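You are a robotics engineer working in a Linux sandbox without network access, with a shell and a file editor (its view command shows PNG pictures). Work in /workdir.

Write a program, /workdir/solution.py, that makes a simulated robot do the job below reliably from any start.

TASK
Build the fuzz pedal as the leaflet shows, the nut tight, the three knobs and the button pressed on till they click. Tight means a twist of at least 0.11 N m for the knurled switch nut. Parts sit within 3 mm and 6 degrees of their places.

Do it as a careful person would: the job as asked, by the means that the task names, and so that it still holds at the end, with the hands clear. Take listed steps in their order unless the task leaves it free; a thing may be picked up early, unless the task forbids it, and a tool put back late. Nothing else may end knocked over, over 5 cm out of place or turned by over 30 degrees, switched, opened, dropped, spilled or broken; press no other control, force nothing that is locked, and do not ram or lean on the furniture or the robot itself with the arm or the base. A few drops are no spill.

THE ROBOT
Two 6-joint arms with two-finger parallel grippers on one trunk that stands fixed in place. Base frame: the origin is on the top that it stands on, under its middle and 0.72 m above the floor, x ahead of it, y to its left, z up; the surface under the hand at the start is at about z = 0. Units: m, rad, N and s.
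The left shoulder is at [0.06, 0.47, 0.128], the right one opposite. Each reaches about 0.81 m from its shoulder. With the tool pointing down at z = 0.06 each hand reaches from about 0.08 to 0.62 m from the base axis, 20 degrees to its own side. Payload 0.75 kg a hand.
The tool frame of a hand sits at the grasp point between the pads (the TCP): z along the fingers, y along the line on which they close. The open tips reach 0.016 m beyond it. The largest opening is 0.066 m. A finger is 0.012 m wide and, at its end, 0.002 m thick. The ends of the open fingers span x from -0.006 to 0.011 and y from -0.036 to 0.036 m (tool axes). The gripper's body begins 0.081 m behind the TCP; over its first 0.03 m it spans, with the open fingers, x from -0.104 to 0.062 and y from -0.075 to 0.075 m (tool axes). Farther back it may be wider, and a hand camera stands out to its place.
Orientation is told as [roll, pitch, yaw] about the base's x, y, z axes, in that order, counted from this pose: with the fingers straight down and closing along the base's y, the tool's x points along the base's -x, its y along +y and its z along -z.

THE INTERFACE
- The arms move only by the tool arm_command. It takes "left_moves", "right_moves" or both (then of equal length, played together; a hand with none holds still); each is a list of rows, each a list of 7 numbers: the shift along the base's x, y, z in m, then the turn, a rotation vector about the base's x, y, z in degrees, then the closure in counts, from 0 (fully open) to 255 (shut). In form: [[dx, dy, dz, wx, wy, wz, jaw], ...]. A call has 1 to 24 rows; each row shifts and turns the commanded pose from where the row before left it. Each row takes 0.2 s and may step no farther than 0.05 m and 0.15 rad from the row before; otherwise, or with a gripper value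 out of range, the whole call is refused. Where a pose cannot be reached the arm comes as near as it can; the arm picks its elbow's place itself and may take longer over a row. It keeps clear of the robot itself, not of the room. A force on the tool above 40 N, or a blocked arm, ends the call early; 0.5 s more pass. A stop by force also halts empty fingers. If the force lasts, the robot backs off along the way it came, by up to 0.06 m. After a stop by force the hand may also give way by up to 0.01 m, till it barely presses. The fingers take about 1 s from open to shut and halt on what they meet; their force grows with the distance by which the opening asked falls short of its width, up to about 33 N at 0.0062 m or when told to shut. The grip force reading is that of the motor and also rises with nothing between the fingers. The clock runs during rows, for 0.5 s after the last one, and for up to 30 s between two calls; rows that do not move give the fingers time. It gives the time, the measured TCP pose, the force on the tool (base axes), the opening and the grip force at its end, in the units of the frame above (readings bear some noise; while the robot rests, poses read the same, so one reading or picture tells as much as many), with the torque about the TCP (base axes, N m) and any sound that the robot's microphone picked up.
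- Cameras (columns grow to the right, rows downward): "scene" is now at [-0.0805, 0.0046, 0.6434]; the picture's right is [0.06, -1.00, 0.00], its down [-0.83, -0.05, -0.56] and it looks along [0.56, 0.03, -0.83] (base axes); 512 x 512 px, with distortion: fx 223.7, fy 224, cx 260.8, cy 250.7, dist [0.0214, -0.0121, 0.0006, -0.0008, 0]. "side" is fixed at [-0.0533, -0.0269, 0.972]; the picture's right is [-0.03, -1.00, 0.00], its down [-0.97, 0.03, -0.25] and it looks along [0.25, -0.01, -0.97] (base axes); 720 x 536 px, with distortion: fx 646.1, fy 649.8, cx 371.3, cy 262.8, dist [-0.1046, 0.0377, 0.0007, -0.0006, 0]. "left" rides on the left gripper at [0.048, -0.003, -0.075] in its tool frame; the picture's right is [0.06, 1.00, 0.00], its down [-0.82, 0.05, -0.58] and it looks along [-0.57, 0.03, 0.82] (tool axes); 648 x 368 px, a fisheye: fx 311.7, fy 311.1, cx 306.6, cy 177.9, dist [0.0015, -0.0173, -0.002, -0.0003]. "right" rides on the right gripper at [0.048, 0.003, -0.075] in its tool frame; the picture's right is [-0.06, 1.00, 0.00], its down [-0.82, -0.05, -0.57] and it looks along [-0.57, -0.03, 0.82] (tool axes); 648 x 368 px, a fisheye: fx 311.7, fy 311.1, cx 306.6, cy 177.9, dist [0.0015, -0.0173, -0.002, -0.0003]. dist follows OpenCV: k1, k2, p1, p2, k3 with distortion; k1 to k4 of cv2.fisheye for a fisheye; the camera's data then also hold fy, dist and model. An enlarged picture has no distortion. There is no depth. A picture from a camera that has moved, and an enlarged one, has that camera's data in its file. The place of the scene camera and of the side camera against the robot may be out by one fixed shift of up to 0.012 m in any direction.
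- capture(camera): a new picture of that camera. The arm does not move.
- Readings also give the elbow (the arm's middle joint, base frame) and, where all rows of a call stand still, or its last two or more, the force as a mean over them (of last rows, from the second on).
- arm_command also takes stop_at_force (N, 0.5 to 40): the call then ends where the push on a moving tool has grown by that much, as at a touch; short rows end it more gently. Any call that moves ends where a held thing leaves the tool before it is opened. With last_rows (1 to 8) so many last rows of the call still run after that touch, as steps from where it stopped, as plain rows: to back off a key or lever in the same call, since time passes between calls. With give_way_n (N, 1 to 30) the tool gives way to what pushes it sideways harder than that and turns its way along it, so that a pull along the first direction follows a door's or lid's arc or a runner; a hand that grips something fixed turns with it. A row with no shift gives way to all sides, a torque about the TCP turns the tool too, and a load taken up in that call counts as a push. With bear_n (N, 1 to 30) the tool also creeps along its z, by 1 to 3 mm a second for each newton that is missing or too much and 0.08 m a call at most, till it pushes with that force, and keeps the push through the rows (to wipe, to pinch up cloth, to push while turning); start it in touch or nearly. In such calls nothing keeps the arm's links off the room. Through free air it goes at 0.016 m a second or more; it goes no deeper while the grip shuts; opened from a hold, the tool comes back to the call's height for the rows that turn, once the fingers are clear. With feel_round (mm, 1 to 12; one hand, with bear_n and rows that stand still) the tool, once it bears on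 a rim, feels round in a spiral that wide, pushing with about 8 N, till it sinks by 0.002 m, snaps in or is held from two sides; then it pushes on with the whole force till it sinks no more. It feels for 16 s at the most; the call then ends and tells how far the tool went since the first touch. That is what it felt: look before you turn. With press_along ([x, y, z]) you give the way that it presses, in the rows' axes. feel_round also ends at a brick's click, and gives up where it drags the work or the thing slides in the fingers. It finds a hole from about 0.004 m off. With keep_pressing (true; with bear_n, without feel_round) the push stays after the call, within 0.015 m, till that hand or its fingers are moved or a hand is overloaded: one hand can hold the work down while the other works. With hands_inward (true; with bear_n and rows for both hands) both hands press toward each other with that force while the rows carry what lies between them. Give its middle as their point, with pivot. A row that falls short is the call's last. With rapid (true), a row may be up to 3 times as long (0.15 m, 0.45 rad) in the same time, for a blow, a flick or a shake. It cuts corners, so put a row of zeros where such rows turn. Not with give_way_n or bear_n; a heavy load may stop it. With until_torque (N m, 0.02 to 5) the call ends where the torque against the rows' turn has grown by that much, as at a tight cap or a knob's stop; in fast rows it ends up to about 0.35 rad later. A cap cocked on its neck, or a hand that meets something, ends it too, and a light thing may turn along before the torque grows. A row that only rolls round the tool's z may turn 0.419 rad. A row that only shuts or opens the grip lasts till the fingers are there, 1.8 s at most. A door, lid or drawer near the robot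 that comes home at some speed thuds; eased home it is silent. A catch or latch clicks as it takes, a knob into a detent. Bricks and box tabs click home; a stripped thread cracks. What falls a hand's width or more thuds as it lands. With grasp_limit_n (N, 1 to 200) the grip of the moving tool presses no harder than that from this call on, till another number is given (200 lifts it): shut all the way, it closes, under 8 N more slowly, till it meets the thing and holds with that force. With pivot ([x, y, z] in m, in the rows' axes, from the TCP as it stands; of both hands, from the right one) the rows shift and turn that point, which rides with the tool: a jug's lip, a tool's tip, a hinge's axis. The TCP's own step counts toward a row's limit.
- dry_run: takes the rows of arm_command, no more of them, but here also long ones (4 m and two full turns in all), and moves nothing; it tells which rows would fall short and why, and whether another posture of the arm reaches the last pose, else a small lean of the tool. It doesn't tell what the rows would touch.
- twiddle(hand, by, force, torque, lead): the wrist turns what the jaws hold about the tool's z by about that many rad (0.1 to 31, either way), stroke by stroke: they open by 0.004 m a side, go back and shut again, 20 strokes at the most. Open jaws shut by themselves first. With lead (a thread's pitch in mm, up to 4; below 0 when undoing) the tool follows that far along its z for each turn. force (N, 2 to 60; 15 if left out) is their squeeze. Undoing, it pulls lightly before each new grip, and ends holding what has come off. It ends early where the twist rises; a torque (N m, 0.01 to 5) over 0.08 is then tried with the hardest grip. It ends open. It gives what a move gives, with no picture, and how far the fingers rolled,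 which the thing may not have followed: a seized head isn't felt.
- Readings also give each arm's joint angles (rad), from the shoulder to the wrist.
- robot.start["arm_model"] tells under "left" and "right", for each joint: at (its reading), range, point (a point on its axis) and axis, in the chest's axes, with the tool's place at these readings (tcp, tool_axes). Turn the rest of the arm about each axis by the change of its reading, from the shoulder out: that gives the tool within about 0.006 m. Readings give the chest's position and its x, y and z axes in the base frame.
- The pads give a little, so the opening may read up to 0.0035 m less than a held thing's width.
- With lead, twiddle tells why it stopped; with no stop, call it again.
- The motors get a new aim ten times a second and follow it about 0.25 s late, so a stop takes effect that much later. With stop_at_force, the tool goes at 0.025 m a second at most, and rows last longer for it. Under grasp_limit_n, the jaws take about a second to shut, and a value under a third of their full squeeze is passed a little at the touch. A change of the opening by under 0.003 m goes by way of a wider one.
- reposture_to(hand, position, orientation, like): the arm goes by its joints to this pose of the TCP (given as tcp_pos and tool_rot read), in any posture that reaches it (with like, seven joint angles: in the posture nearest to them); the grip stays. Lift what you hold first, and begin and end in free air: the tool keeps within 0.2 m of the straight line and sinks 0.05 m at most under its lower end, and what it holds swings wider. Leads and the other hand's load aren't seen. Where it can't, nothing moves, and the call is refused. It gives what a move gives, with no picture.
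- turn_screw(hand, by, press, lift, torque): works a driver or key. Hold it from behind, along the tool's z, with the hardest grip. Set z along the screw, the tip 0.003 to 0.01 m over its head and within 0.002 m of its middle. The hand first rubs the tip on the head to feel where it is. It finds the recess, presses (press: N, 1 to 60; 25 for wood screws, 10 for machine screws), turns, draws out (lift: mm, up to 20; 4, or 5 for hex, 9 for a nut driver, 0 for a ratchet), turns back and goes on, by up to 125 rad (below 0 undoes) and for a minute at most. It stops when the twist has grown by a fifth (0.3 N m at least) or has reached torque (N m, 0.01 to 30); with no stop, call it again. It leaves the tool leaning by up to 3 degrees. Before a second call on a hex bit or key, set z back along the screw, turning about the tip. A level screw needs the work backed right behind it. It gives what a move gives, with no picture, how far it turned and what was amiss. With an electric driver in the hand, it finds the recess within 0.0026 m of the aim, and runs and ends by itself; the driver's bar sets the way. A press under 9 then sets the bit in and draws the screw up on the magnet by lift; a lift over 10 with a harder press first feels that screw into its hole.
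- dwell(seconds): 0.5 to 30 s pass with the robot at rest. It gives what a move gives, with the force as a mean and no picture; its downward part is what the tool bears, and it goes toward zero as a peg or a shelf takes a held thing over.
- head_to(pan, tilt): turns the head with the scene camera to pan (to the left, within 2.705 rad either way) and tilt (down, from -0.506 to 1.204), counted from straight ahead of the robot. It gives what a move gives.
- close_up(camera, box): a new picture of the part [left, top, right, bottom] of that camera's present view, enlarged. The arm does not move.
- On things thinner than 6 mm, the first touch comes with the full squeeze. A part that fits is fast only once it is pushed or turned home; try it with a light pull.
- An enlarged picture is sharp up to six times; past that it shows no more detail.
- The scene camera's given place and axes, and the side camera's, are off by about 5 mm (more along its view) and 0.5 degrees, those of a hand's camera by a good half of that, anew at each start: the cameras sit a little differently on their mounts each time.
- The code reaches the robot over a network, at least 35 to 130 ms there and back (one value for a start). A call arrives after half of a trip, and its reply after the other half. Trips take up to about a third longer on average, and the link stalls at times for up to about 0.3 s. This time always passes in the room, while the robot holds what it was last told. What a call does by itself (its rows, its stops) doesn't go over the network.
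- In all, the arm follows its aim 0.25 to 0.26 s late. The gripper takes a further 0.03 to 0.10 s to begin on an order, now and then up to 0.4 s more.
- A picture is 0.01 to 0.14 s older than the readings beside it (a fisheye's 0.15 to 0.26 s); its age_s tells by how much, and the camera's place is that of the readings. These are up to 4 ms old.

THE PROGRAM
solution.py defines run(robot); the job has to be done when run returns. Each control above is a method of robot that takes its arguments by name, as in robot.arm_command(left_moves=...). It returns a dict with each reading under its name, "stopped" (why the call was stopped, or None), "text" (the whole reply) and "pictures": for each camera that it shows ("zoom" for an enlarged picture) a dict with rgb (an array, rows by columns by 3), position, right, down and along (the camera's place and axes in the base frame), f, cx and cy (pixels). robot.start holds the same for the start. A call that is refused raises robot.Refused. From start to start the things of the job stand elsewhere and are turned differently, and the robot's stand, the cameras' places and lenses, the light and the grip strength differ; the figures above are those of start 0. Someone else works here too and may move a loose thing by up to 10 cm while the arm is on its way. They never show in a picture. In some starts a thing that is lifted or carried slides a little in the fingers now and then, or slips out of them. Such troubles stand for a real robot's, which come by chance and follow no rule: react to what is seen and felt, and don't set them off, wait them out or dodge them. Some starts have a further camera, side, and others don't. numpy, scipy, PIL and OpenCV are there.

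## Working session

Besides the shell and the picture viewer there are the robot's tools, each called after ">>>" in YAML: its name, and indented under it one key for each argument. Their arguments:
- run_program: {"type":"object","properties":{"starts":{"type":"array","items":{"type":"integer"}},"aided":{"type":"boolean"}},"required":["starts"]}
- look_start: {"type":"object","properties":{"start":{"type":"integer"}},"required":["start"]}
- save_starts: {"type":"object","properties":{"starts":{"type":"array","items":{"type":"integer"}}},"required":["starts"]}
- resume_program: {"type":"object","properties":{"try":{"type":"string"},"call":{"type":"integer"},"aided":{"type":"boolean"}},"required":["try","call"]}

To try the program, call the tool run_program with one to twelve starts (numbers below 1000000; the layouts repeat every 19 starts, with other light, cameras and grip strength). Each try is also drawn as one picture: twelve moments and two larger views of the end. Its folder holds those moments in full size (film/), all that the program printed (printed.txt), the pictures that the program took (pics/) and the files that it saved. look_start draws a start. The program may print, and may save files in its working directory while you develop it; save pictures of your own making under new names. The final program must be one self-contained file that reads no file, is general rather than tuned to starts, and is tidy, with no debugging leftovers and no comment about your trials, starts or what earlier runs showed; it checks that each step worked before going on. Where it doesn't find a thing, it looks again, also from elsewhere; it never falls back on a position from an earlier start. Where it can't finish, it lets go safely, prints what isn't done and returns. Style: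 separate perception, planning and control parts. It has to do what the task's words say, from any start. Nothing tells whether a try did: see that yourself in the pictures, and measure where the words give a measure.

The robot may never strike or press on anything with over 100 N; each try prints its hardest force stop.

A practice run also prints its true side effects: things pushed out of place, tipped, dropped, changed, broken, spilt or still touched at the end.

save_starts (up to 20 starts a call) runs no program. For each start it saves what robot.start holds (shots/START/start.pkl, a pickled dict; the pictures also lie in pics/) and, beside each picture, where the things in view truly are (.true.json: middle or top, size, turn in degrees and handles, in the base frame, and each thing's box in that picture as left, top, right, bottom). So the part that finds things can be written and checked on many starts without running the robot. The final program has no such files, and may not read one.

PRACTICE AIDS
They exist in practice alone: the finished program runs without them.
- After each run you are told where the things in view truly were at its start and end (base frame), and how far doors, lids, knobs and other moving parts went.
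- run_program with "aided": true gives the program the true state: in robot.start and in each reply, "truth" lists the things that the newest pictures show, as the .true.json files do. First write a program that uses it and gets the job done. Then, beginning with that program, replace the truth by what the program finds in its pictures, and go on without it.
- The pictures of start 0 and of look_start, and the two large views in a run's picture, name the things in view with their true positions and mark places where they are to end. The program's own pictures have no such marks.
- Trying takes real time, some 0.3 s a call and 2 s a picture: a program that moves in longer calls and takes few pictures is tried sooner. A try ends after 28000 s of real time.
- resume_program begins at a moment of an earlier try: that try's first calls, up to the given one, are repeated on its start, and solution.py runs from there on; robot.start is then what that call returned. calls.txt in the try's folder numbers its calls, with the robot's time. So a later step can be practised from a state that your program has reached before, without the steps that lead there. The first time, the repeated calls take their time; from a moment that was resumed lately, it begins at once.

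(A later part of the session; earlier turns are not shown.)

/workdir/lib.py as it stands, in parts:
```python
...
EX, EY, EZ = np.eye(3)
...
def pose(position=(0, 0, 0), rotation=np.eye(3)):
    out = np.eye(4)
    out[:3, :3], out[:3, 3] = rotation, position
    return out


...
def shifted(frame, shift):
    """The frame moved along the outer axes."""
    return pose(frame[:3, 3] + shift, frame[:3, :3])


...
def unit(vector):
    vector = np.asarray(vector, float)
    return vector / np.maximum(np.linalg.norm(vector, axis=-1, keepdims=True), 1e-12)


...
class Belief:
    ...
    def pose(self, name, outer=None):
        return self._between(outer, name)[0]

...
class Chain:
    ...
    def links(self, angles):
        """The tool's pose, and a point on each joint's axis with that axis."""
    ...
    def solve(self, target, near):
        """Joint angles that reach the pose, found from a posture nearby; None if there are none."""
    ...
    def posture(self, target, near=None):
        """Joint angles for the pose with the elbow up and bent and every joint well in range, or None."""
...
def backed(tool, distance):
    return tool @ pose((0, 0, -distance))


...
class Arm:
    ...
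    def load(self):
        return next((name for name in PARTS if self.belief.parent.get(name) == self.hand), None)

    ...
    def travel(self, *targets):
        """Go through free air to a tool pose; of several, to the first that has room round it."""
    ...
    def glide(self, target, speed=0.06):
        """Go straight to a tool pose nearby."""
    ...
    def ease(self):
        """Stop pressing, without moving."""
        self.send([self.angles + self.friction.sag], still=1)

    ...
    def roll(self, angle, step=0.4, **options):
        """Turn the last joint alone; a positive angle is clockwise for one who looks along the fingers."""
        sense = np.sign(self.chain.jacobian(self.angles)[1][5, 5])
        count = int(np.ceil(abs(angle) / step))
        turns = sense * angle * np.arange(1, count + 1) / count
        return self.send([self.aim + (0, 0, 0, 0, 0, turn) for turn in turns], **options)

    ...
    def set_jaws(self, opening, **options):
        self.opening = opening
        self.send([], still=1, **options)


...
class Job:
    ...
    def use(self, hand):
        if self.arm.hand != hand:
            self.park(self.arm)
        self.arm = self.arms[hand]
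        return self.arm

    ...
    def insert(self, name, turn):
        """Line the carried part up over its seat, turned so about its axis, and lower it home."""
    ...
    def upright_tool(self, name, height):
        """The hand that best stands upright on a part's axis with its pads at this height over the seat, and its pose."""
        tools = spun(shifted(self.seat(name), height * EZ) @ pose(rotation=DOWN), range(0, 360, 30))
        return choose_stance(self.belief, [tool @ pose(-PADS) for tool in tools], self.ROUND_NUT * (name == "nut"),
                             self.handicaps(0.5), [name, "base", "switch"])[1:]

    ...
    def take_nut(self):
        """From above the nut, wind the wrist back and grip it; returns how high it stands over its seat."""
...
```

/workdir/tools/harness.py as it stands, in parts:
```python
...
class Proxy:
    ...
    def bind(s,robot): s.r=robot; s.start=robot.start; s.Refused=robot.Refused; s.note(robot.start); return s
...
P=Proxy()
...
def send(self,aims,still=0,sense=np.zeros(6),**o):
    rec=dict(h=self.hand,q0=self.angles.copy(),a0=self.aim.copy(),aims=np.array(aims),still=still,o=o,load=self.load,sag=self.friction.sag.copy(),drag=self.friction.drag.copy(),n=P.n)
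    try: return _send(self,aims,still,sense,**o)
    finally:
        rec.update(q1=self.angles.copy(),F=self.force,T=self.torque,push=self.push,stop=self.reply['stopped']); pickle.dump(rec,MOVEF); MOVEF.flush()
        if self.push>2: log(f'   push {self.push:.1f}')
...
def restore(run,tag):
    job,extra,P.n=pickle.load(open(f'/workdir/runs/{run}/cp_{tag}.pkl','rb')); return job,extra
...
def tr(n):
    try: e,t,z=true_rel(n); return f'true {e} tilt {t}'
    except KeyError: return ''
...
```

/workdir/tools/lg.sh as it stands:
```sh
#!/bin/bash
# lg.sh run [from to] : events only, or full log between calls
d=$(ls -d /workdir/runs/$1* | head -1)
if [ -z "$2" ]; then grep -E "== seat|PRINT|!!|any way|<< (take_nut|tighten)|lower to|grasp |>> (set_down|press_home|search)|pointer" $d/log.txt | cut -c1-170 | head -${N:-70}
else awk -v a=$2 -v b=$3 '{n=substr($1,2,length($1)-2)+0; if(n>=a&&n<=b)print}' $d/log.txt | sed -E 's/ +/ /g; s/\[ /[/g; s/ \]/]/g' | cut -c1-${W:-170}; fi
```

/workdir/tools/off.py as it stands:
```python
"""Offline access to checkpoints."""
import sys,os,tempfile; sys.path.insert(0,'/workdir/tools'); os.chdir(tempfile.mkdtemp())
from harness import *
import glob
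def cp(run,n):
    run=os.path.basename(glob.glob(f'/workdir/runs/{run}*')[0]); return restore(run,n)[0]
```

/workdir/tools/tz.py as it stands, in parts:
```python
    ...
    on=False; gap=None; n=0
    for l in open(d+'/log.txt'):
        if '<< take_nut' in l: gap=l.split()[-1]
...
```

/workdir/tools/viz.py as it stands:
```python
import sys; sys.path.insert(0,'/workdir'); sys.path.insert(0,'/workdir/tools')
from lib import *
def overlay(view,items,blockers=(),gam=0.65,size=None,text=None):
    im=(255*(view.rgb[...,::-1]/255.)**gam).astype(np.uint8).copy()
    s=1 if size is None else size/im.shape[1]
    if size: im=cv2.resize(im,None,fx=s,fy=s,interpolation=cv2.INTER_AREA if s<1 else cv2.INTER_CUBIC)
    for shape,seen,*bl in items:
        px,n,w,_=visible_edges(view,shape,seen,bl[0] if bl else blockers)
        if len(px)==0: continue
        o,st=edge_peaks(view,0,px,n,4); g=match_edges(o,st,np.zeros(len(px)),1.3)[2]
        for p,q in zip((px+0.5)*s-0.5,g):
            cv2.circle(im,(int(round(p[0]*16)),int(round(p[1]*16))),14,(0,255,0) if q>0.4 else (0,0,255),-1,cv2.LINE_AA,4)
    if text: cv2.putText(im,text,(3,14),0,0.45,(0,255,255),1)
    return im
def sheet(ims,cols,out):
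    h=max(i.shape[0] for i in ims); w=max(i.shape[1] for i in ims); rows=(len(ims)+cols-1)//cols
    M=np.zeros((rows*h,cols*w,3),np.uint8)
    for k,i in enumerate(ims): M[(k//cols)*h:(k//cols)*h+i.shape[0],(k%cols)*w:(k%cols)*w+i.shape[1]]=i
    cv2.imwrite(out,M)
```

```bash
cd /workdir; W=170 tools/lg.sh 033_start16 415 475 | grep -av "fit "
```

```text
[415] t=558 l 3 [-0.1 0.7 -2.2] p [219.2 24. 54.] F [1.1, -3.3, 5.4] Tz -0.02 w 33.8 0.0 
[416] t=559 l 3 [0.6 -1.7 1.3] p [219.2 24.2 52.5] F [-4.1, 10.5, -0.7] Tz -0.03 w 33.8 0.0 
[417] t=560 l 3 [0.2 -0.6 0.4] p [218.9 24.1 52.5] F [-6.5, 14.0, -1.3] Tz -0.03 w 33.8 0.0 
[418] t=561 l 3 [0. -0.9 0.2] p [219.4 23.2 52.5] F [-6.4, 14.0, -1.1] Tz -0.03 w 33.8 0.1 
[419] t=562 l 1 [0. 0. 0.] p [219.6 23.1 52.5] F [-3.2, 9.8, 1.2] Tz 0.03 w 20.0 22.4 
[419] << take_nut 1.06
[420] t=565 l 12 [-0.1 -0.1 0.] {'bear_n': 3} p [220.8 20.9 50.2] F [-5.7, 13.1, 8.5] Tz 0.08 w 19.1 21.6 
[420] push 2.2
[420] roll 4.76 Tz 0.08 nut 261.0 base 94.0 [0.178, 0.012, 0.029]
[421] t=566 l 2 [1.9 -2.8 12.6] p [219.9 21.4 52.4] F [-6.6, 15.7, -3.6] Tz 0.04 w 19.1 21.6 
[422] t=567 l 1 [0. 0. 0.] p [220.6 19.8 54.7] F [-7.1, 14.2, -1.7] Tz 0.03 w 34.4 0.0 
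[423] t=569 l 6 [0.3 -2.9 32.5] p [221.3 16.8 73.] F [-0.7, 0.0, -8.2] Tz 0.02 w 34.4 0.1 
[423] >> take_nut
[424] t=572 l 12 [0.1 0.1 -0.] p [222.9 17.3 86.5] F [-5.7, 14.6, -3.0] Tz 0.07 w 34.4 0.0 
[424] roll -4.79 Tz 0.07 nut 260.0 base 95.0 [0.178, 0.013, 0.029]
[428] t=574 l 7 [-5.8 8. -16.8] p [217.4 23.4 63.7] F [5.0, -14.1, -0.8] Tz 0.0 w 34.4 0.1 
[429] t=576 l 3 [2.6 -0.2 -1.1] p [217.5 24.3 60.6] F [4.9, -13.5, -1.7] Tz 0.03 w 34.4 0.1 
[430] t=577 l 3 [0.7 -1.2 -2.2] p [218.7 23.9 60.7] F [2.4, -5.2, -1.9] Tz -0.05 w 34.4 0.1 
[431] t=578 l 5 [-0.8 2.8 -17.] p [218.3 24.5 54.7] F [1.7, -3.4, 5.4] Tz 0.01 w 34.4 0.0 
[433] t=580 l 3 [1. -1.4 -0.3] p [218.1 25.2 50.3] F [-4.7, 9.5, 1.1] Tz 0.01 w 34.4 0.1 
[434] t=581 l 3 [0.7 -1.4 8.1] p [218.4 25.2 50.5] F [0.4, -1.5, -3.1] Tz -0.05 w 34.4 0.2 
[435] t=582 l 3 [-0.4 -0.8 0.6] p [219. 23.7 52.6] F [-1.2, 5.0, -3.8] Tz -0.02 w 34.4 0.0 
[436] t=583 l 1 [0. 0. 0.] p [218.9 24. 52.8] F [-3.4, 8.1, 0.3] Tz 0.01 w 20.2 21.9 
[436] << take_nut -0.02
[436] >> tighten
[437] t=585 l 8 [0. 0. 0.] {'bear_n': 16, 'keep_pressing': True} p [220.5 19.2 49.2] F [0.1, -0.4, 19.4] Tz -0.05 w 19.0 22.1 
[437] push 13.9
[438] t=587 l 5 [0. -0. -0.] {'bear_n': 16, 'keep_pressing': True} p [220.1 17.5 49.5] F [-2.3, 5.9, 15.2] Tz 0.06 w 19.0 21.8 
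[438] push 9.6
[438] roll 0.3 Tz 0.06 nut 236.0 base 93.0 [0.179, 0.011, 0.029]
[439] t=588 l 5 [0. -0. -0.] {'bear_n': 16, 'keep_pressing': True} p [218.4 16. 49.6] F [0.7, -4.3, 18.2] Tz 0.13 w 18.9 22.2 
[439] push 13.7
[439] roll 0.3 Tz 0.13 nut 227.0 base 93.0 [0.179, 0.011, 0.029]
[440] t=589 l 3 [0. 0. 0.] {'bear_n': 2} p [218.4 17.6 49.7] F [-2.1, 4.7, 1.4] Tz 0.16 w 18.9 22.3 
[440] << tighten False
[440] == seat fast False bear 16 true [-0. -0.1 1.5 0. 0. -134.] tilt 0
[441] t=590 l 2 [-0.4 -5.1 10.9] p [218.3 17.7 49.8] F [5.3, -12.4, 2.3] Tz -0.12 w 18.9 21.9 
[442] t=592 l 1 [0. 0. 0.] p [219.8 16.9 49.6] F [5.7, -12.3, -0.2] Tz 0.02 w 33.8 0.0 
[443] t=593 l 6 [2. -3.2 15.4] p [219.6 16.1 57.7] F [1.5, -0.3, -7.6] Tz 0.03 w 33.8 0.0 
[443] >> take_nut
[444] t=594 l 2 [-0.1 0. 0.] p [220.8 15.3 64.9] F [-2.6, 8.4, -4.5] Tz 0.06 w 33.8 0.1 
[444] roll -0.53 Tz 0.06 nut 225.0 base 94.0 [0.179, 0.012, 0.029]
[448] t=597 l 5 [-1.6 7.5 -13.] p [219.7 22.5 57.4] F [-5.5, 14.7, -0.7] Tz 0.03 w 33.8 0.3 
[449] t=598 l 3 [0.3 -1.1 3.6] p [220.7 19.3 56.4] F [4.5, -12.9, 0.3] Tz -0.02 w 33.8 0.1 
[451] t=599 l 3 [-0.3 3. -8.] p [219.8 22.3 51.3] F [3.5, -8.3, -0.1] Tz 0.06 w 33.8 0.0 
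[452] t=600 l 1 [0. 0. 0.] p [220.1 22.5 51.3] F [0.4, -4.5, 0.9] Tz 0.0 w 20.1 21.9 
[452] << take_nut -0.13
[452] >> tighten
[453] t=602 l 8 [0. 0. 0.] {'bear_n': 16, 'keep_pressing': True} p [220.4 21.9 49.4] F [-0.3, 2.8, 18.7] Tz 0.02 w 20.1 22.1 
[453] push 12.7
[454] t=604 l 5 [0. -0. -0.] {'bear_n': 16, 'keep_pressing': True} p [219.8 19.3 49.5] F [1.2, -4.5, 19.7] Tz 0.01 w 19.5 21.6 
[454] push 14.7
[454] roll 0.3 Tz 0.01 nut 226.0 base 93.0 [0.179, 0.012, 0.029]
[455] t=605 l 3 [0. 0. 0.] {'bear_n': 2} p [219.6 19.6 49.6] F [0.6, -0.6, 2.9] Tz 0.07 w 19.2 22.4 
[455] << tighten False
[455] == seat fast False bear 16 true [-0.7 -0. 1.5 0. 0. -135.] tilt 0
[456] t=606 l 2 [-0.1 -3.7 10.3] p [219.6 19.6 49.8] F [4.4, -8.9, -3.2] Tz -0.01 w 19.2 21.8 
[457] t=607 l 1 [0. 0. 0.] p [219. 20.3 48.6] F [6.6, -16.3, -2.4] Tz -0.03 w 34.0 0.0 
[458] t=609 l 6 [0. -1.6 23.7] p [218.4 21.1 67.3] F [0.6, -0.3, -8.1] Tz 0.05 w 34.0 0.1 
[458] >> take_nut
[459] t=610 l 1 [-0. 0. 0.] p [219.1 19.5 72.2] F [-1.7, 5.1, -5.7] Tz 0.04 w 34.0 0.1 
[459] roll -0.3 Tz 0.04 nut 225.0 base 94.0 [0.179, 0.012, 0.029]
[463] t=612 l 5 [1.2 2.8 -14.] p [218.8 21.2 65.3] F [-5.8, 14.1, -1.0] Tz 0.06 w 34.0 0.1 
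[464] t=614 l 6 [0.2 2.6 -12.8] p [221.4 21.1 57.] F [0.9, -3.1, 4.3] Tz -0.05 w 34.0 0.0 
[466] t=615 l 3 [-1.5 0.8 -2.9] p [221.7 22.5 53.7] F [0.1, -1.3, 5.0] Tz -0.02 w 34.0 0.1 
[467] t=616 l 3 [-1.1 -0.2 -0.5] p [220.4 23.4 52.5] F [2.4, -4.3, 4.6] Tz -0.05 w 34.0 0.1 
[468] t=618 l 3 [2.1 -2. 2.] p [219.8 23.2 52.1] F [-2.8, 8.8, 0.8] Tz -0.06 w 34.0 0.1 
[469] t=619 l 1 [0. 0. 0.] p [219.8 23.1 52.1] F [-1.2, 5.4, 1.9] Tz -0.02 w 20.0 21.8 
[469] << take_nut 0.05
[469] >> tighten
[470] t=621 l 8 [0. 0. 0.] {'bear_n': 16, 'keep_pressing': True} p [220.3 20.5 49.4] F [0.2, 0.6, 18.7] Tz -0.01 w 20.0 21.9 
[470] push 13.0
[471] t=623 l 5 [0. -0. -0.] {'bear_n': 16, 'keep_pressing': True} p [219.4 17.4 49.5] F [-2.1, 3.0, 16.1] Tz 0.07 w 19.2 21.8 
[471] push 10.3
[471] roll 0.3 Tz 0.07 nut 226.0 base 93.0 [0.179, 0.011, 0.029]
[472] t=624 l 3 [0. 0. 0.] {'bear_n': 2} p [219.3 17.9 49.6] F [-2.0, 5.9, 3.0] Tz 0.08 w 19.2 22.1 
[472] << tighten False
[472] == seat fast False bear 16 true [1. -0.1 1.5 0. 0. -134.] tilt 0
[473] t=625 l 2 [-0.9 -4.6 9.6] p [219.2 18.2 49.8] F [5.1, -12.4, 3.1] Tz -0.09 w 19.2 21.8 
[474] t=626 l 1 [0. 0. 0.] p [220.4 17.6 49.2] F [5.2, -11.7, 0.3] Tz -0.06 w 34.4 0.0 
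[475] t=628 l 6 [2.2 -3. 15.4] p [220.1 17.6 55.5] F [0.8, -0.5, -7.1] Tz 0.07 w 34.4 0.1 
[475] >> take_nut
```

```bash
cd /workdir; W=170 tools/lg.sh 033_start7 405 470 | grep -av "fit " | cut -c1-150
```

```text
[409] t=562 l 6 [-2.8 -0.6 -14.2] p [215.2 57.4 70.9] F [-4.0, 12.2, -0.9] Tz 0.01 w 34.3 0.1 
[410] t=564 l 6 [0.7 2.3 -14.7] p [214.8 57.5 59.] F [-0.1, 0.0, 4.5] Tz -0.02 w 34.3 0.0 
[413] t=566 l 3 [1.7 -1.7 0.2] p [216. 58.1 58.] F [-3.6, 8.3, -0.2] Tz 0.05 w 34.3 0.0 
[414] t=567 l 3 [-0.7 -0. -0.5] p [215.7 58.4 56.8] F [-3.8, 9.5, 0.2] Tz -0.01 w 34.3 0.2 
[415] t=568 l 1 [0. 0. 0.] p [215.7 58.9 56.] F [-3.8, 10.5, 0.6] Tz 0.0 w 19.4 33.1 
[415] << take_nut 0.72
[415] >> tighten
[416] t=570 l 8 [0. 0. 0.] {'bear_n': 16, 'keep_pressing': True} p [216. 56.6 53.3] F [-2.9, 4.1, 17.8] Tz -0.13 w 19.4 33.0 
[416] push 11.3
[417] t=572 l 5 [0. -0. -0.] {'bear_n': 16, 'keep_pressing': True} p [216.7 55.5 53.3] F [-0.2, 0.9, 18.2] Tz 0.25 w 19.1 33.0 
[417] push 12.1
[417] roll 0.3 Tz 0.25 nut 39.0 base 79.0 [0.178, 0.063, 0.029]
[418] t=573 l 5 [0. -0. -0.] {'bear_n': 16, 'keep_pressing': True} p [216.2 54.7 53.] F [-1.5, -0.8, 18.3] Tz 0.23 w 19.4 32.9 
[418] push 12.4
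[418] roll 0.3 Tz 0.23 nut 27.0 base 79.0 [0.178, 0.062, 0.029]
[419] turn of shell 5.7
[420] t=575 l 5 [0. -0. 0.] {'bear_n': 16, 'keep_pressing': True} p [214.6 53.4 53.1] F [-4.2, 7.6, 17.1] Tz 0.33 w 19.3 33.4 
[420] push 11.0
[420] roll 0.3 Tz 0.33 nut 21.0 base 79.0 [0.178, 0.062, 0.029]
[421] t=576 l 3 [0. 0. 0.] {'bear_n': 2} p [214.5 53.7 53.2] F [-3.3, 4.8, 1.5] Tz 0.16 w 19.3 32.8 
[421] << tighten True
[421] == seat fast True bear 16 true [0.1 0.2 0.5 0. 0. 21.] tilt 0
[422] t=577 l 2 [-0.9 -4.3 9.8] p [214.5 53.8 53.1] F [3.1, -11.5, 2.4] Tz -0.05 w 19.3 32.5 
[423] t=579 l 1 [0. 0. 0.] p [214.3 53.7 53.2] F [-0.7, -0.9, -0.8] Tz 0.01 w 34.3 0.0 
[424] t=580 l 6 [0.4 -2.2 15.8] p [213.7 54.2 61.6] F [0.7, -1.4, -8.6] Tz 0.02 w 34.3 0.1 
[424] >> take_nut
[425] t=582 l 3 [-0.1 0.1 -0.] p [215.4 53. 67.4] F [-1.1, 3.0, -4.9] Tz -0.01 w 34.3 0.0 
[425] roll -0.81 Tz -0.01 nut 21.0 base 78.0 [0.178, 0.063, 0.029]
[429] t=583 l 3 [3.1 4. -9.] p [217.4 56.1 65.4] F [-5.6, 11.2, -1.2] Tz 0.05 w 34.3 0.1 
[430] t=585 l 5 [-0.8 2.6 -10.] p [217.5 55.8 59.3] F [0.5, -1.5, 5.8] Tz 0.06 w 34.3 0.1 
[432] t=586 l 3 [-0.2 -0.4 -1.2] p [217.6 55.8 58.4] F [0.7, -0.8, 4.5] Tz 0.0 w 34.3 0.0 
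[433] t=588 l 3 [-0.3 0.6 -0.5] p [217. 57.1 55.9] F [-2.0, 8.6, 1.3] Tz 0.05 w 34.3 0.1 
[434] t=589 l 3 [1.1 -3.3 7.1] p [217.5 55.9 56.7] F [-1.9, 7.3, -3.4] Tz -0.03 w 34.3 0.0 
[435] t=590 l 1 [0. 0. 0.] p [217.1 55.7 56.8] F [-1.8, 3.3, 0.1] Tz 0.04 w 19.6 32.9 
[435] << take_nut 0.41
[435] >> tighten
[436] t=592 l 8 [0. 0. 0.] {'bear_n': 16, 'keep_pressing': True} p [218.2 51.3 53.8] F [-1.2, 2.3, 18.4] Tz 0.08 w 19.4 32.3 
[436] push 12.2
[437] t=594 l 5 [0. -0. 0.] {'bear_n': 16, 'keep_pressing': True} p [216.1 48.7 53.4] F [-1.7, 2.9, 9.5] Tz 0.13 w 18.3 33.0 
[437] push 3.8
[437] roll 0.3 Tz 0.13 nut 20.0 base 77.0 [0.18, 0.061, 0.029]
[438] t=595 l 3 [0. 0. 0.] {'bear_n': 2} p [216.1 48.8 53.3] F [-3.9, 5.7, 2.6] Tz 0.14 w 18.3 33.0 
[438] << tighten False
[438] == seat fast False bear 16 true [-0.2 -0.1 0.5 0. 0. 20.] tilt 0
[439] t=596 l 2 [-1.4 -6.7 9.5] p [216.1 48.8 53.3] F [-1.8, 4.7, -0.5] Tz 0.04 w 18.3 33.1 
[440] t=597 l 1 [0. 0. 0.] p [215.3 48.6 53.3] F [0.4, 0.5, -0.5] Tz 0.02 w 34.3 0.1 
[441] t=599 l 6 [-0.2 -2. 19.8] p [215.6 47.2 65.9] F [1.5, -4.6, -7.1] Tz 0.04 w 34.3 0.0 
[441] >> take_nut
[442] t=600 l 1 [-0. 0. -0.] p [216.1 46.6 68.] F [-1.0, 2.6, -6.1] Tz 0.01 w 34.3 0.1 
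[442] roll -0.3 Tz 0.01 nut 20.0 base 77.0 [0.18, 0.061, 0.029]
[446] t=602 l 5 [2.6 9.4 -6.2] p [218.6 53.1 68.6] F [-0.5, 0.0, -1.3] Tz -0.01 w 34.3 0.1 
[447] t=604 l 5 [-1. 2.4 -15.3] p [218.3 55.4 60.] F [-1.0, 0.1, 4.2] Tz 0.02 w 34.3 0.0 
[449] t=605 l 3 [-0.5 -0.9 -1.8] p [218.6 55.1 57.7] F [0.1, -0.7, 4.6] Tz -0.05 w 34.3 0.2 
[450] t=606 l 1 [0. 0. 0.] p [218.4 55.1 57.4] F [-0.6, 3.2, 4.2] Tz -0.04 w 19.2 32.8 
[450] << take_nut 0.32
[450] >> tighten
[451] t=608 l 8 [0. 0. 0.] {'bear_n': 16, 'keep_pressing': True} p [218.3 53.7 54.9] F [-1.2, 3.9, 18.0] Tz 0.01 w 19.5 32.8 
[451] push 11.7
[452] t=610 l 5 [0. -0. -0.] {'bear_n': 16, 'keep_pressing': True} p [217.5 50.9 53.2] F [-1.0, 1.2, 16.6] Tz 0.06 w 19.6 33.3 
[452] push 10.7
[452] roll 0.3 Tz 0.06 nut 19.0 base 77.0 [0.18, 0.061, 0.029]
[453] t=611 l 3 [0. 0. 0.] {'bear_n': 2} p [217.5 51.4 53.3] F [-2.7, 3.8, 2.3] Tz 0.13 w 19.6 32.9 
[453] << tighten False
[453] == seat fast False bear 16 true [-0.2 -0.1 0.5 0. 0. 19.] tilt 0
[454] t=612 l 2 [-0.3 -4.9 9.5] p [217.6 52.1 53.3] F [2.4, -5.2, 1.4] Tz 0.0 w 19.6 32.9 
[455] t=614 l 1 [0. 0. 0.] p [216.7 51.7 53.4] F [-0.1, 0.0, 0.0] Tz 0.01 w 34.2 0.1 
[456] t=615 l 6 [-0.4 -2.1 15.9] p [216.7 51.2 63.9] F [3.2, -7.3, -4.2] Tz -0.02 w 34.2 0.1 
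[456] >> take_nut
[457] t=616 l 1 [-0. 0. -0.] p [217. 51.3 64.1] F [1.2, -5.0, -6.9] Tz 0.01 w 34.2 0.1 
[457] roll -0.31 Tz 0.01 nut 20.0 base 77.0 [0.18, 0.062, 0.029]
[461] t=618 l 3 [2.1 3.4 -3.] p [217.8 53.2 66.7] F [-2.6, 4.3, -3.5] Tz 0.09 w 34.2 0.0 
[462] t=619 l 3 [-0.2 3.1 -2.7] p [218.4 53.5 66.8] F [2.6, -8.4, 0.7] Tz 0.06 w 34.2 0.0 
[463] t=621 l 5 [-0.4 1.9 -13.3] p [218.2 56.2 59.] F [0.5, -0.4, 4.8] Tz 0.03 w 34.2 0.0 
[465] t=622 l 3 [0.2 -3.3 0.1] p [218.7 54.6 56.8] F [-0.5, 3.8, 3.8] Tz 0.04 w 34.2 0.0 
[466] t=623 l 1 [0. 0. 0.] p [218.4 54.1 56.7] F [-0.4, 1.0, 4.7] Tz 0.01 w 19.4 33.1 
[466] << take_nut 0.51
[466] >> tighten
[467] t=625 l 8 [0. 0. 0.] {'bear_n': 16, 'keep_pressing': True} p [218.3 51.8 53.8] F [-2.8, 4.7, 18.6] Tz 0.06 w 19.3 32.9 
[467] push 11.9
[468] t=627 l 5 [0. -0. -0.] {'bear_n': 16, 'keep_pressing': True} p [216.9 49.2 53.5] F [-2.9, 2.6, 18.0] Tz 0.14 w 18.5 33.1 
[468] push 11.7
[468] roll 0.3 Tz 0.14 nut 17.0 base 76.0 [0.18, 0.061, 0.029]
[469] t=628 l 3 [0. 0. 0.] {'bear_n': 2} p [216.7 50.6 53.4] F [-3.8, 6.5, 0.6] Tz 0.09 w 18.6 33.0 
[469] << tighten False
[469] == seat fast False bear 16 true [-0.5 -0.3 0.5 0. 0. 17.] tilt 0
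[470] t=629 l 2 [-1.8 -3.7 9.6] p [216.7 50.7 53.4] F [3.0, -5.4, -3.8] Tz 0.02 w 18.6 33.1 
```

```bash
cd /workdir/tools; cat > t_k.py <<'E'
from off import *
def moves(run):
    f=open(glob.glob(f'/workdir/runs/{run}')[0]+'/moves.pkl','rb'); out=[]
    try:
        while 1: out.append(pickle.load(f))
    except Exception: return out
for run in ('033_start7','033_start12','033_start15','033_start16'):
    job=cp(run,17 if '15' not in run else 15); M=moves(run)
    for h in HANDS:
        ch=job.belief.chains[h]; X=[];Y=[]; prev=None
        for m in M:
            if m['h']!=h: continue
            if m['stop'] or m['o'] or not len(m['aims']): prev=None; continue
            tool,pts,ax=ch.links(m['q1']); J=np.c_[np.cross(ax,tool[:3,3]-pts),ax]
            tau=J@np.r_[m['F'],m['T']]; lead=m['aims'][-1]-m['q1']
            if prev is not None and np.abs(m['q1']-prev[2]).max()<.05: X.append(lead-prev[0]); Y.append(tau-prev[1])
            prev=lead,tau,m['q1']
        X=np.array(X);Y=np.array(Y)
        if len(X)>10:
            k=(X*Y).sum(0)/(X*X).sum(0); print(run,h,len(X),k.round(0),'r',np.array([np.corrcoef(X[:,j],Y[:,j])[0,1] for j in range(6)]))
K=np.abs(k)
for h,p in(('left',(.22,.02,.05)),('left',(.2,.1,.05)),('left',(.26,-.04,.05)),('right',(.2,-.1,.05))):
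    ch=job.belief.chains[h]; q=ch.posture(pose(p,DOWN)); tool,pts,ax=ch.links(q); J=np.c_[np.cross(ax,tool[:3,3]-pts),ax].T
    C=J@np.diag(1/K)@J.T; print(h,p,'give per N down (mm, mrad)',(C[:,2]*-1000).round(3),'force per mm down',np.linalg.solve(C,[0,0,-1e-3,0,0,0]).round(3),'free turn',np.linalg.solve(C[:3,:3],[0,0,-1e-3]).round(2))
E
python3 t_k.py
```

```text
033_start7 left 111 [ -85. -131. -290.   -9.  -12.   -0.] r [-0.48 -0.63 -0.7  -0.15 -0.05 -0.02]
033_start7 right 21 [  21.  -45. -340.   -4.   19.   -5.] r [ 0.12 -0.15 -0.57 -0.09  0.04 -0.32]
033_start12 left 115 [ -45. -150. -293.   -7.  -29.   -4.] r [-0.44 -0.78 -0.67 -0.11 -0.13 -0.32]
033_start12 right 23 [ -45.  -50. -338.  -18.  -37.   -5.] r [-0.29 -0.13 -0.68 -0.42 -0.13 -0.28]
033_start15 left 31 [ -61. -202. -229.  -16. -101.    3.] r [-0.31 -0.69 -0.48 -0.23 -0.37  0.35]
033_start15 right 110 [ -23. -118. -269.  -15.  -23.   -1.] r [-0.15 -0.55 -0.6  -0.24 -0.1  -0.13]
033_start16 left 155 [  -3.  -57. -358.   -8.   96.   -3.] r [-0.02 -0.29 -0.76 -0.13  0.25 -0.25]
033_start16 right 36 [ -52. -119. -286.   -9. -178.   -2.] r [-0.23 -0.47 -0.44 -0.13 -0.4  -0.15]
left (0.22, 0.02, 0.05) give per N down (mm, mrad) [-0.21  0.58 -2.19  4.71  1.67 -0.  ] force per mm down [-0.94  2.64 -2.03 -0.98 -0.35  0.  ] free turn [ 0.21 -0.6  -0.64]
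left (0.2, 0.1, 0.05) give per N down (mm, mrad) [-0.2   0.54 -1.55  3.96  1.5  -0.  ] force per mm down [-0.67  1.76 -2.42 -0.85 -0.32  0.  ] free turn [ 0.27 -0.71 -0.93]
left (0.26, -0.04, 0.05) give per N down (mm, mrad) [-0.23  0.58 -2.83  5.26  2.06 -0.  ] force per mm down [-2.22  5.66 -2.4  -1.58 -0.62  0.  ] free turn [ 0.22 -0.57 -0.49]
right (0.2, -0.1, 0.05) give per N down (mm, mrad) [-0.2  -0.54 -1.55 -3.96  1.49  0.  ] force per mm down [-0.67 -1.76 -2.42  0.85 -0.32 -0.  ] free turn [ 0.27  0.71 -0.93]
```

```bash
cd /workdir; ls runs/033_start16 | grep -v cp_ | tr '\n' ' '; tail -2 runs/033_start16/calls.txt; grep -a "== step nut" runs/03[123]_start*/log.txt | awk '{print $1}' | tr '\n' ' ' | sed 's/runs\///g; s/\/log.txt//g'
cat > solution.py <<'E'
import sys; sys.path.insert(0,'/workdir/tools')
from harness import *
def run(robot):
    P.bind(robot); job,_=restore('033_start16',335)
    hand, tool = job.upright_tool("nut", 0.016); arm=job.use(hand); arm.opening=job.ROUND_NUT; arm.travel(backed(tool,0.025))
    for ratio in (0,.3,.5,.15,.4,0,.3):
        job.take_nut(); p0=arm.tool[:3,3].copy()
        inward=unit((arm.chain.points[0]-p0)*(1,1,0)); side=np.cross(EZ,inward)
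        o=dict(bear_n=16,keep_pressing=True,press_along=unit(ratio*inward-EZ).tolist())
        out=[]
        def note(): d=(arm.tool[:3,3]-p0)*1000; out.append(f'({d@inward:.1f} {d@side:.1f} {d[2]:.1f} w{arm.width:.1f} T{arm.torque[2]:.2f} p{arm.push:.0f})')
        arm.send([],still=8,**o); note()
        for k in range(4): arm.roll(.3,.06,**o); note()
        arm.send([],still=3,bear_n=2,press_along=o['press_along']); note()
        arm.ease(); note(); arm.set_jaws(job.ROUND_NUT); note()
        arm.glide(shifted(arm.tool,.014*EZ)); print(ratio,*out,tr('nut'))
E
```

```text
log.txt map_17.pkl map_77.pkl moves.pkl ov pics printed.txt solution.py 031_start0:[178] 031_start0:[187] 031_start0:[229] 031_start0:[360] 031_start1:[224] 031_start1:[238] 031_start1:[249] 031_start1:[282] 031_start2:[252] 031_start2:[265] 031_start2:[290] 031_start2:[430] 031_start2:[454] 031_start3:[248] 031_start3:[261] 031_start3:[297] 031_start4:[229] 031_start4:[239] 031_start4:[286] 031_start4:[395] 031_start5:[205] 031_start5:[220] 031_start5:[254] 031_start5:[538] 031_start5:[803] 031_start8:[336] 031_start8:[348] 031_start8:[389] 031_start9:[213] 031_start9:[229] 031_start9:[266] 031_start9:[302] 032_start10:[206] 032_start10:[223] 032_start10:[251] 032_start7:[216] 032_start7:[229] 032_start7:[249] 032_start7:[410] 032_start7:[440] 032_start7:[466] 033_start12:[202] 033_start12:[214] 033_start12:[256] 033_start14:[296] 033_start14:[311] 033_start14:[322] 033_start14:[366] 033_start15:[261] 033_start15:[273] 033_start15:[311] 033_start16:[273] 033_start16:[289] 033_start16:[335] 033_start7:[212] 033_start7:[225] 033_start7:[256] tail: cannot open 'runs/033_start16/calls.txt' for reading: No such file or directory
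```

```bash
cd /workdir; sed -i "s/'033_start16',335/'032_start7',249/" solution.py; sed -n 249,251p runs/032_start7/calls.txt
```

```text
249 355.0 s close_up
250 357.3 s arm_command
251 359.3 s arm_command
```

>>> resume_program:
  try: "032_start7"
  call: 249
  aided: true

```text
start 7: the program ran to its end; ended at 515 s after 135 calls; force stops 0; side effects: none; picture: runs/034_start7/film.png
truly, at the start (base frame, m): pedal base middle [0.178, 0.052, 0.029], turned 90.0 degrees; block battery middle [0.088, 0.135, 0.009], turned -50.0 degrees; circuit board middle [0.408, 0.085, 0.017], turned -43.0 degrees; pedal shell middle [0.386, 0.374, 0.022], turned 46.0 degrees; nylon washer middle [0.26, -0.07, 0.017], turned -90.0 degrees; knurled switch nut middle [0.348, 0.004, 0.004], turned -123.0 degrees; footswitch button middle [0.363, -0.078, 0.011], turned 101.0 degrees; blue pedal knob middle [0.202, -0.136, 0.008], turned 125.0 degrees; red pedal knob middle [0.212, 0.119, 0.008], turned -166.0 degrees; cream pedal knob middle [0.297, -0.262, 0.008], turned 99.0 degrees; boom microphone middle [0.48, -0.12, 0.287], turned 90.0 degrees; knob board middle [0.29, -0.125, 0.008], turned -90.0 degrees; case board middle [0.345, 0.278, 0.008], turned -110.0 degrees; pedal leaflet middle [0.604, 0.03, 0.133], turned -90.0 degrees; pickup leaflet middle [0.604, 0.455, 0.133], turned -90.0 degrees
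truly, at the end (base frame, m): pedal base middle [0.182, 0.058, 0.029], turned 94.0 degrees; block battery middle [0.192, 0.059, 0.014], turned 93.0 degrees; circuit board middle [0.153, 0.057, 0.028], turned 94.0 degrees; pedal shell middle [0.183, 0.059, 0.019], turned 93.0 degrees; nylon washer middle [0.222, 0.061, 0.035], turned 99.0 degrees; knurled switch nut middle [0.221, 0.061, 0.045], turned 93.0 degrees; footswitch button middle [0.363, -0.078, 0.011], turned 101.0 degrees; blue pedal knob middle [0.202, -0.136, 0.008], turned 125.0 degrees; red pedal knob middle [0.212, 0.119, 0.008], turned -166.0 degrees; cream pedal knob middle [0.297, -0.262, 0.008], turned 99.0 degrees; knob board middle [0.29, -0.125, 0.008], turned -90.0 degrees; case board middle [0.345, 0.278, 0.008], turned -110.0 degrees; pedal leaflet middle [0.604, 0.03, 0.133], turned -90.0 degrees; boom microphone middle [0.48, -0.12, 0.287], turned 90.0 degrees
0 (-3.6 0.7 -4.1 w18.9 T-0.03 p13) (-4.5 1.8 -6.6 w18.9 T0.09 p12) (-4.4 2.5 -8.2 w18.9 T0.04 p11) (-4.0 3.0 -8.3 w18.9 T0.18 p12) (-3.2 3.2 -8.3 w18.9 T0.15 p15) (-1.9 2.3 -8.2 w18.9 T0.11 p-4) (-1.1 1.9 -7.8 w19.1 T0.02 p-4) (-2.7 2.0 -5.0 w34.1 T0.05 p-5) true [ 0.   0.   6.5  0.   0.  75. ] tilt 0
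0.3 (-0.6 0.3 -2.9 w18.9 T-0.02 p15) (-0.9 0.5 -4.2 w18.9 T0.08 p14) (-0.6 0.8 -5.8 w19.1 T0.05 p15) (-0.1 0.9 -7.6 w19.1 T0.01 p15) (0.1 0.9 -7.7 w19.1 T0.12 p12) (0.5 0.6 -7.6 w19.1 T0.08 p0) (3.3 -0.2 -6.8 w19.1 T0.07 p-1) (3.3 -0.1 -6.7 w34.1 T0.05 p-4) true [-0.7  0.   6.5  0.   0.   1. ] tilt 0
0.5 (1.1 0.0 -2.2 w18.9 T0.02 p16) (1.7 -0.7 -4.0 w18.9 T0.04 p12) (1.8 -1.2 -6.6 w18.9 T0.11 p17) (1.8 -1.5 -6.6 w19.2 T0.13 p17) (1.9 -1.3 -6.3 w19.2 T0.23 p15) (3.4 -1.7 -6.1 w18.9 T0.12 p3) (6.9 -2.8 -4.2 w18.9 T0.03 p1) (6.9 -2.7 -4.2 w34.1 T0.03 p-5) true [  0.6  -0.    6.5   0.    0.  -72. ] tilt 0
0.15 (-0.8 0.5 -3.8 w19.2 T-0.03 p13) (-0.8 1.3 -5.9 w19.2 T0.12 p14) (-0.6 1.6 -6.0 w19.2 T0.09 p14) (-0.3 1.7 -5.9 w19.2 T0.14 p13) (0.1 1.8 -5.9 w19.2 T0.14 p15) (1.7 0.9 -5.7 w19.2 T0.09 p-4) (2.4 0.7 -5.4 w19.2 T0.06 p-3) (2.3 0.8 -5.3 w34.0 T0.06 p-5) true [  -0.    -0.1    6.5    0.     0.  -144. ] tilt 0
0.4 (0.1 0.4 -3.0 w19.2 T-0.01 p14) (0.1 0.1 -5.5 w19.3 T-0.01 p15) (-0.1 -0.1 -6.0 w19.3 T0.03 p16) (-0.2 -0.2 -6.1 w19.3 T0.09 p16) (-0.2 -0.2 -6.0 w19.1 T0.16 p16) (0.6 -0.4 -5.8 w19.1 T0.10 p1) (2.5 -0.9 -5.0 w19.1 T-0.06 p2) (2.4 -0.9 -4.9 w34.2 T0.03 p-4) true [  0.3  -0.1   5.5   0.    0.  143. ] tilt 0
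0 (-1.1 0.8 -2.8 w19.4 T-0.03 p13) (-2.0 1.3 -5.7 w18.8 T0.03 p13) (-2.0 1.7 -6.5 w18.8 T0.01 p14) (-1.7 1.9 -6.6 w18.8 T0.03 p12) (-1.4 1.9 -6.7 w19.1 T0.06 p12) (-0.3 1.5 -6.3 w18.9 T0.07 p-4) (0.0 1.5 -6.2 w19.1 T0.02 p-1) (-0.1 1.5 -6.1 w34.1 T0.03 p-5) true [-0.7 -0.   5.5  0.   0.  71. ] tilt 0
0.3 (-0.2 0.5 -2.5 w19.2 T0.01 p14) (-0.6 0.4 -4.5 w19.3 T0.09 p15) (-0.6 0.6 -5.6 w19.3 T0.11 p14) (-0.4 0.9 -5.7 w19.2 T0.03 p12) (-0.3 1.2 -5.7 w19.3 T0.11 p12) (-0.1 1.1 -5.4 w19.2 T0.12 p1) (1.7 0.7 -4.7 w19.2 T0.05 p2) (1.6 1.1 -4.6 w34.2 T0.05 p-5) true [ 0.3 -0.1  5.5  0.   0.  -1. ] tilt 0
```

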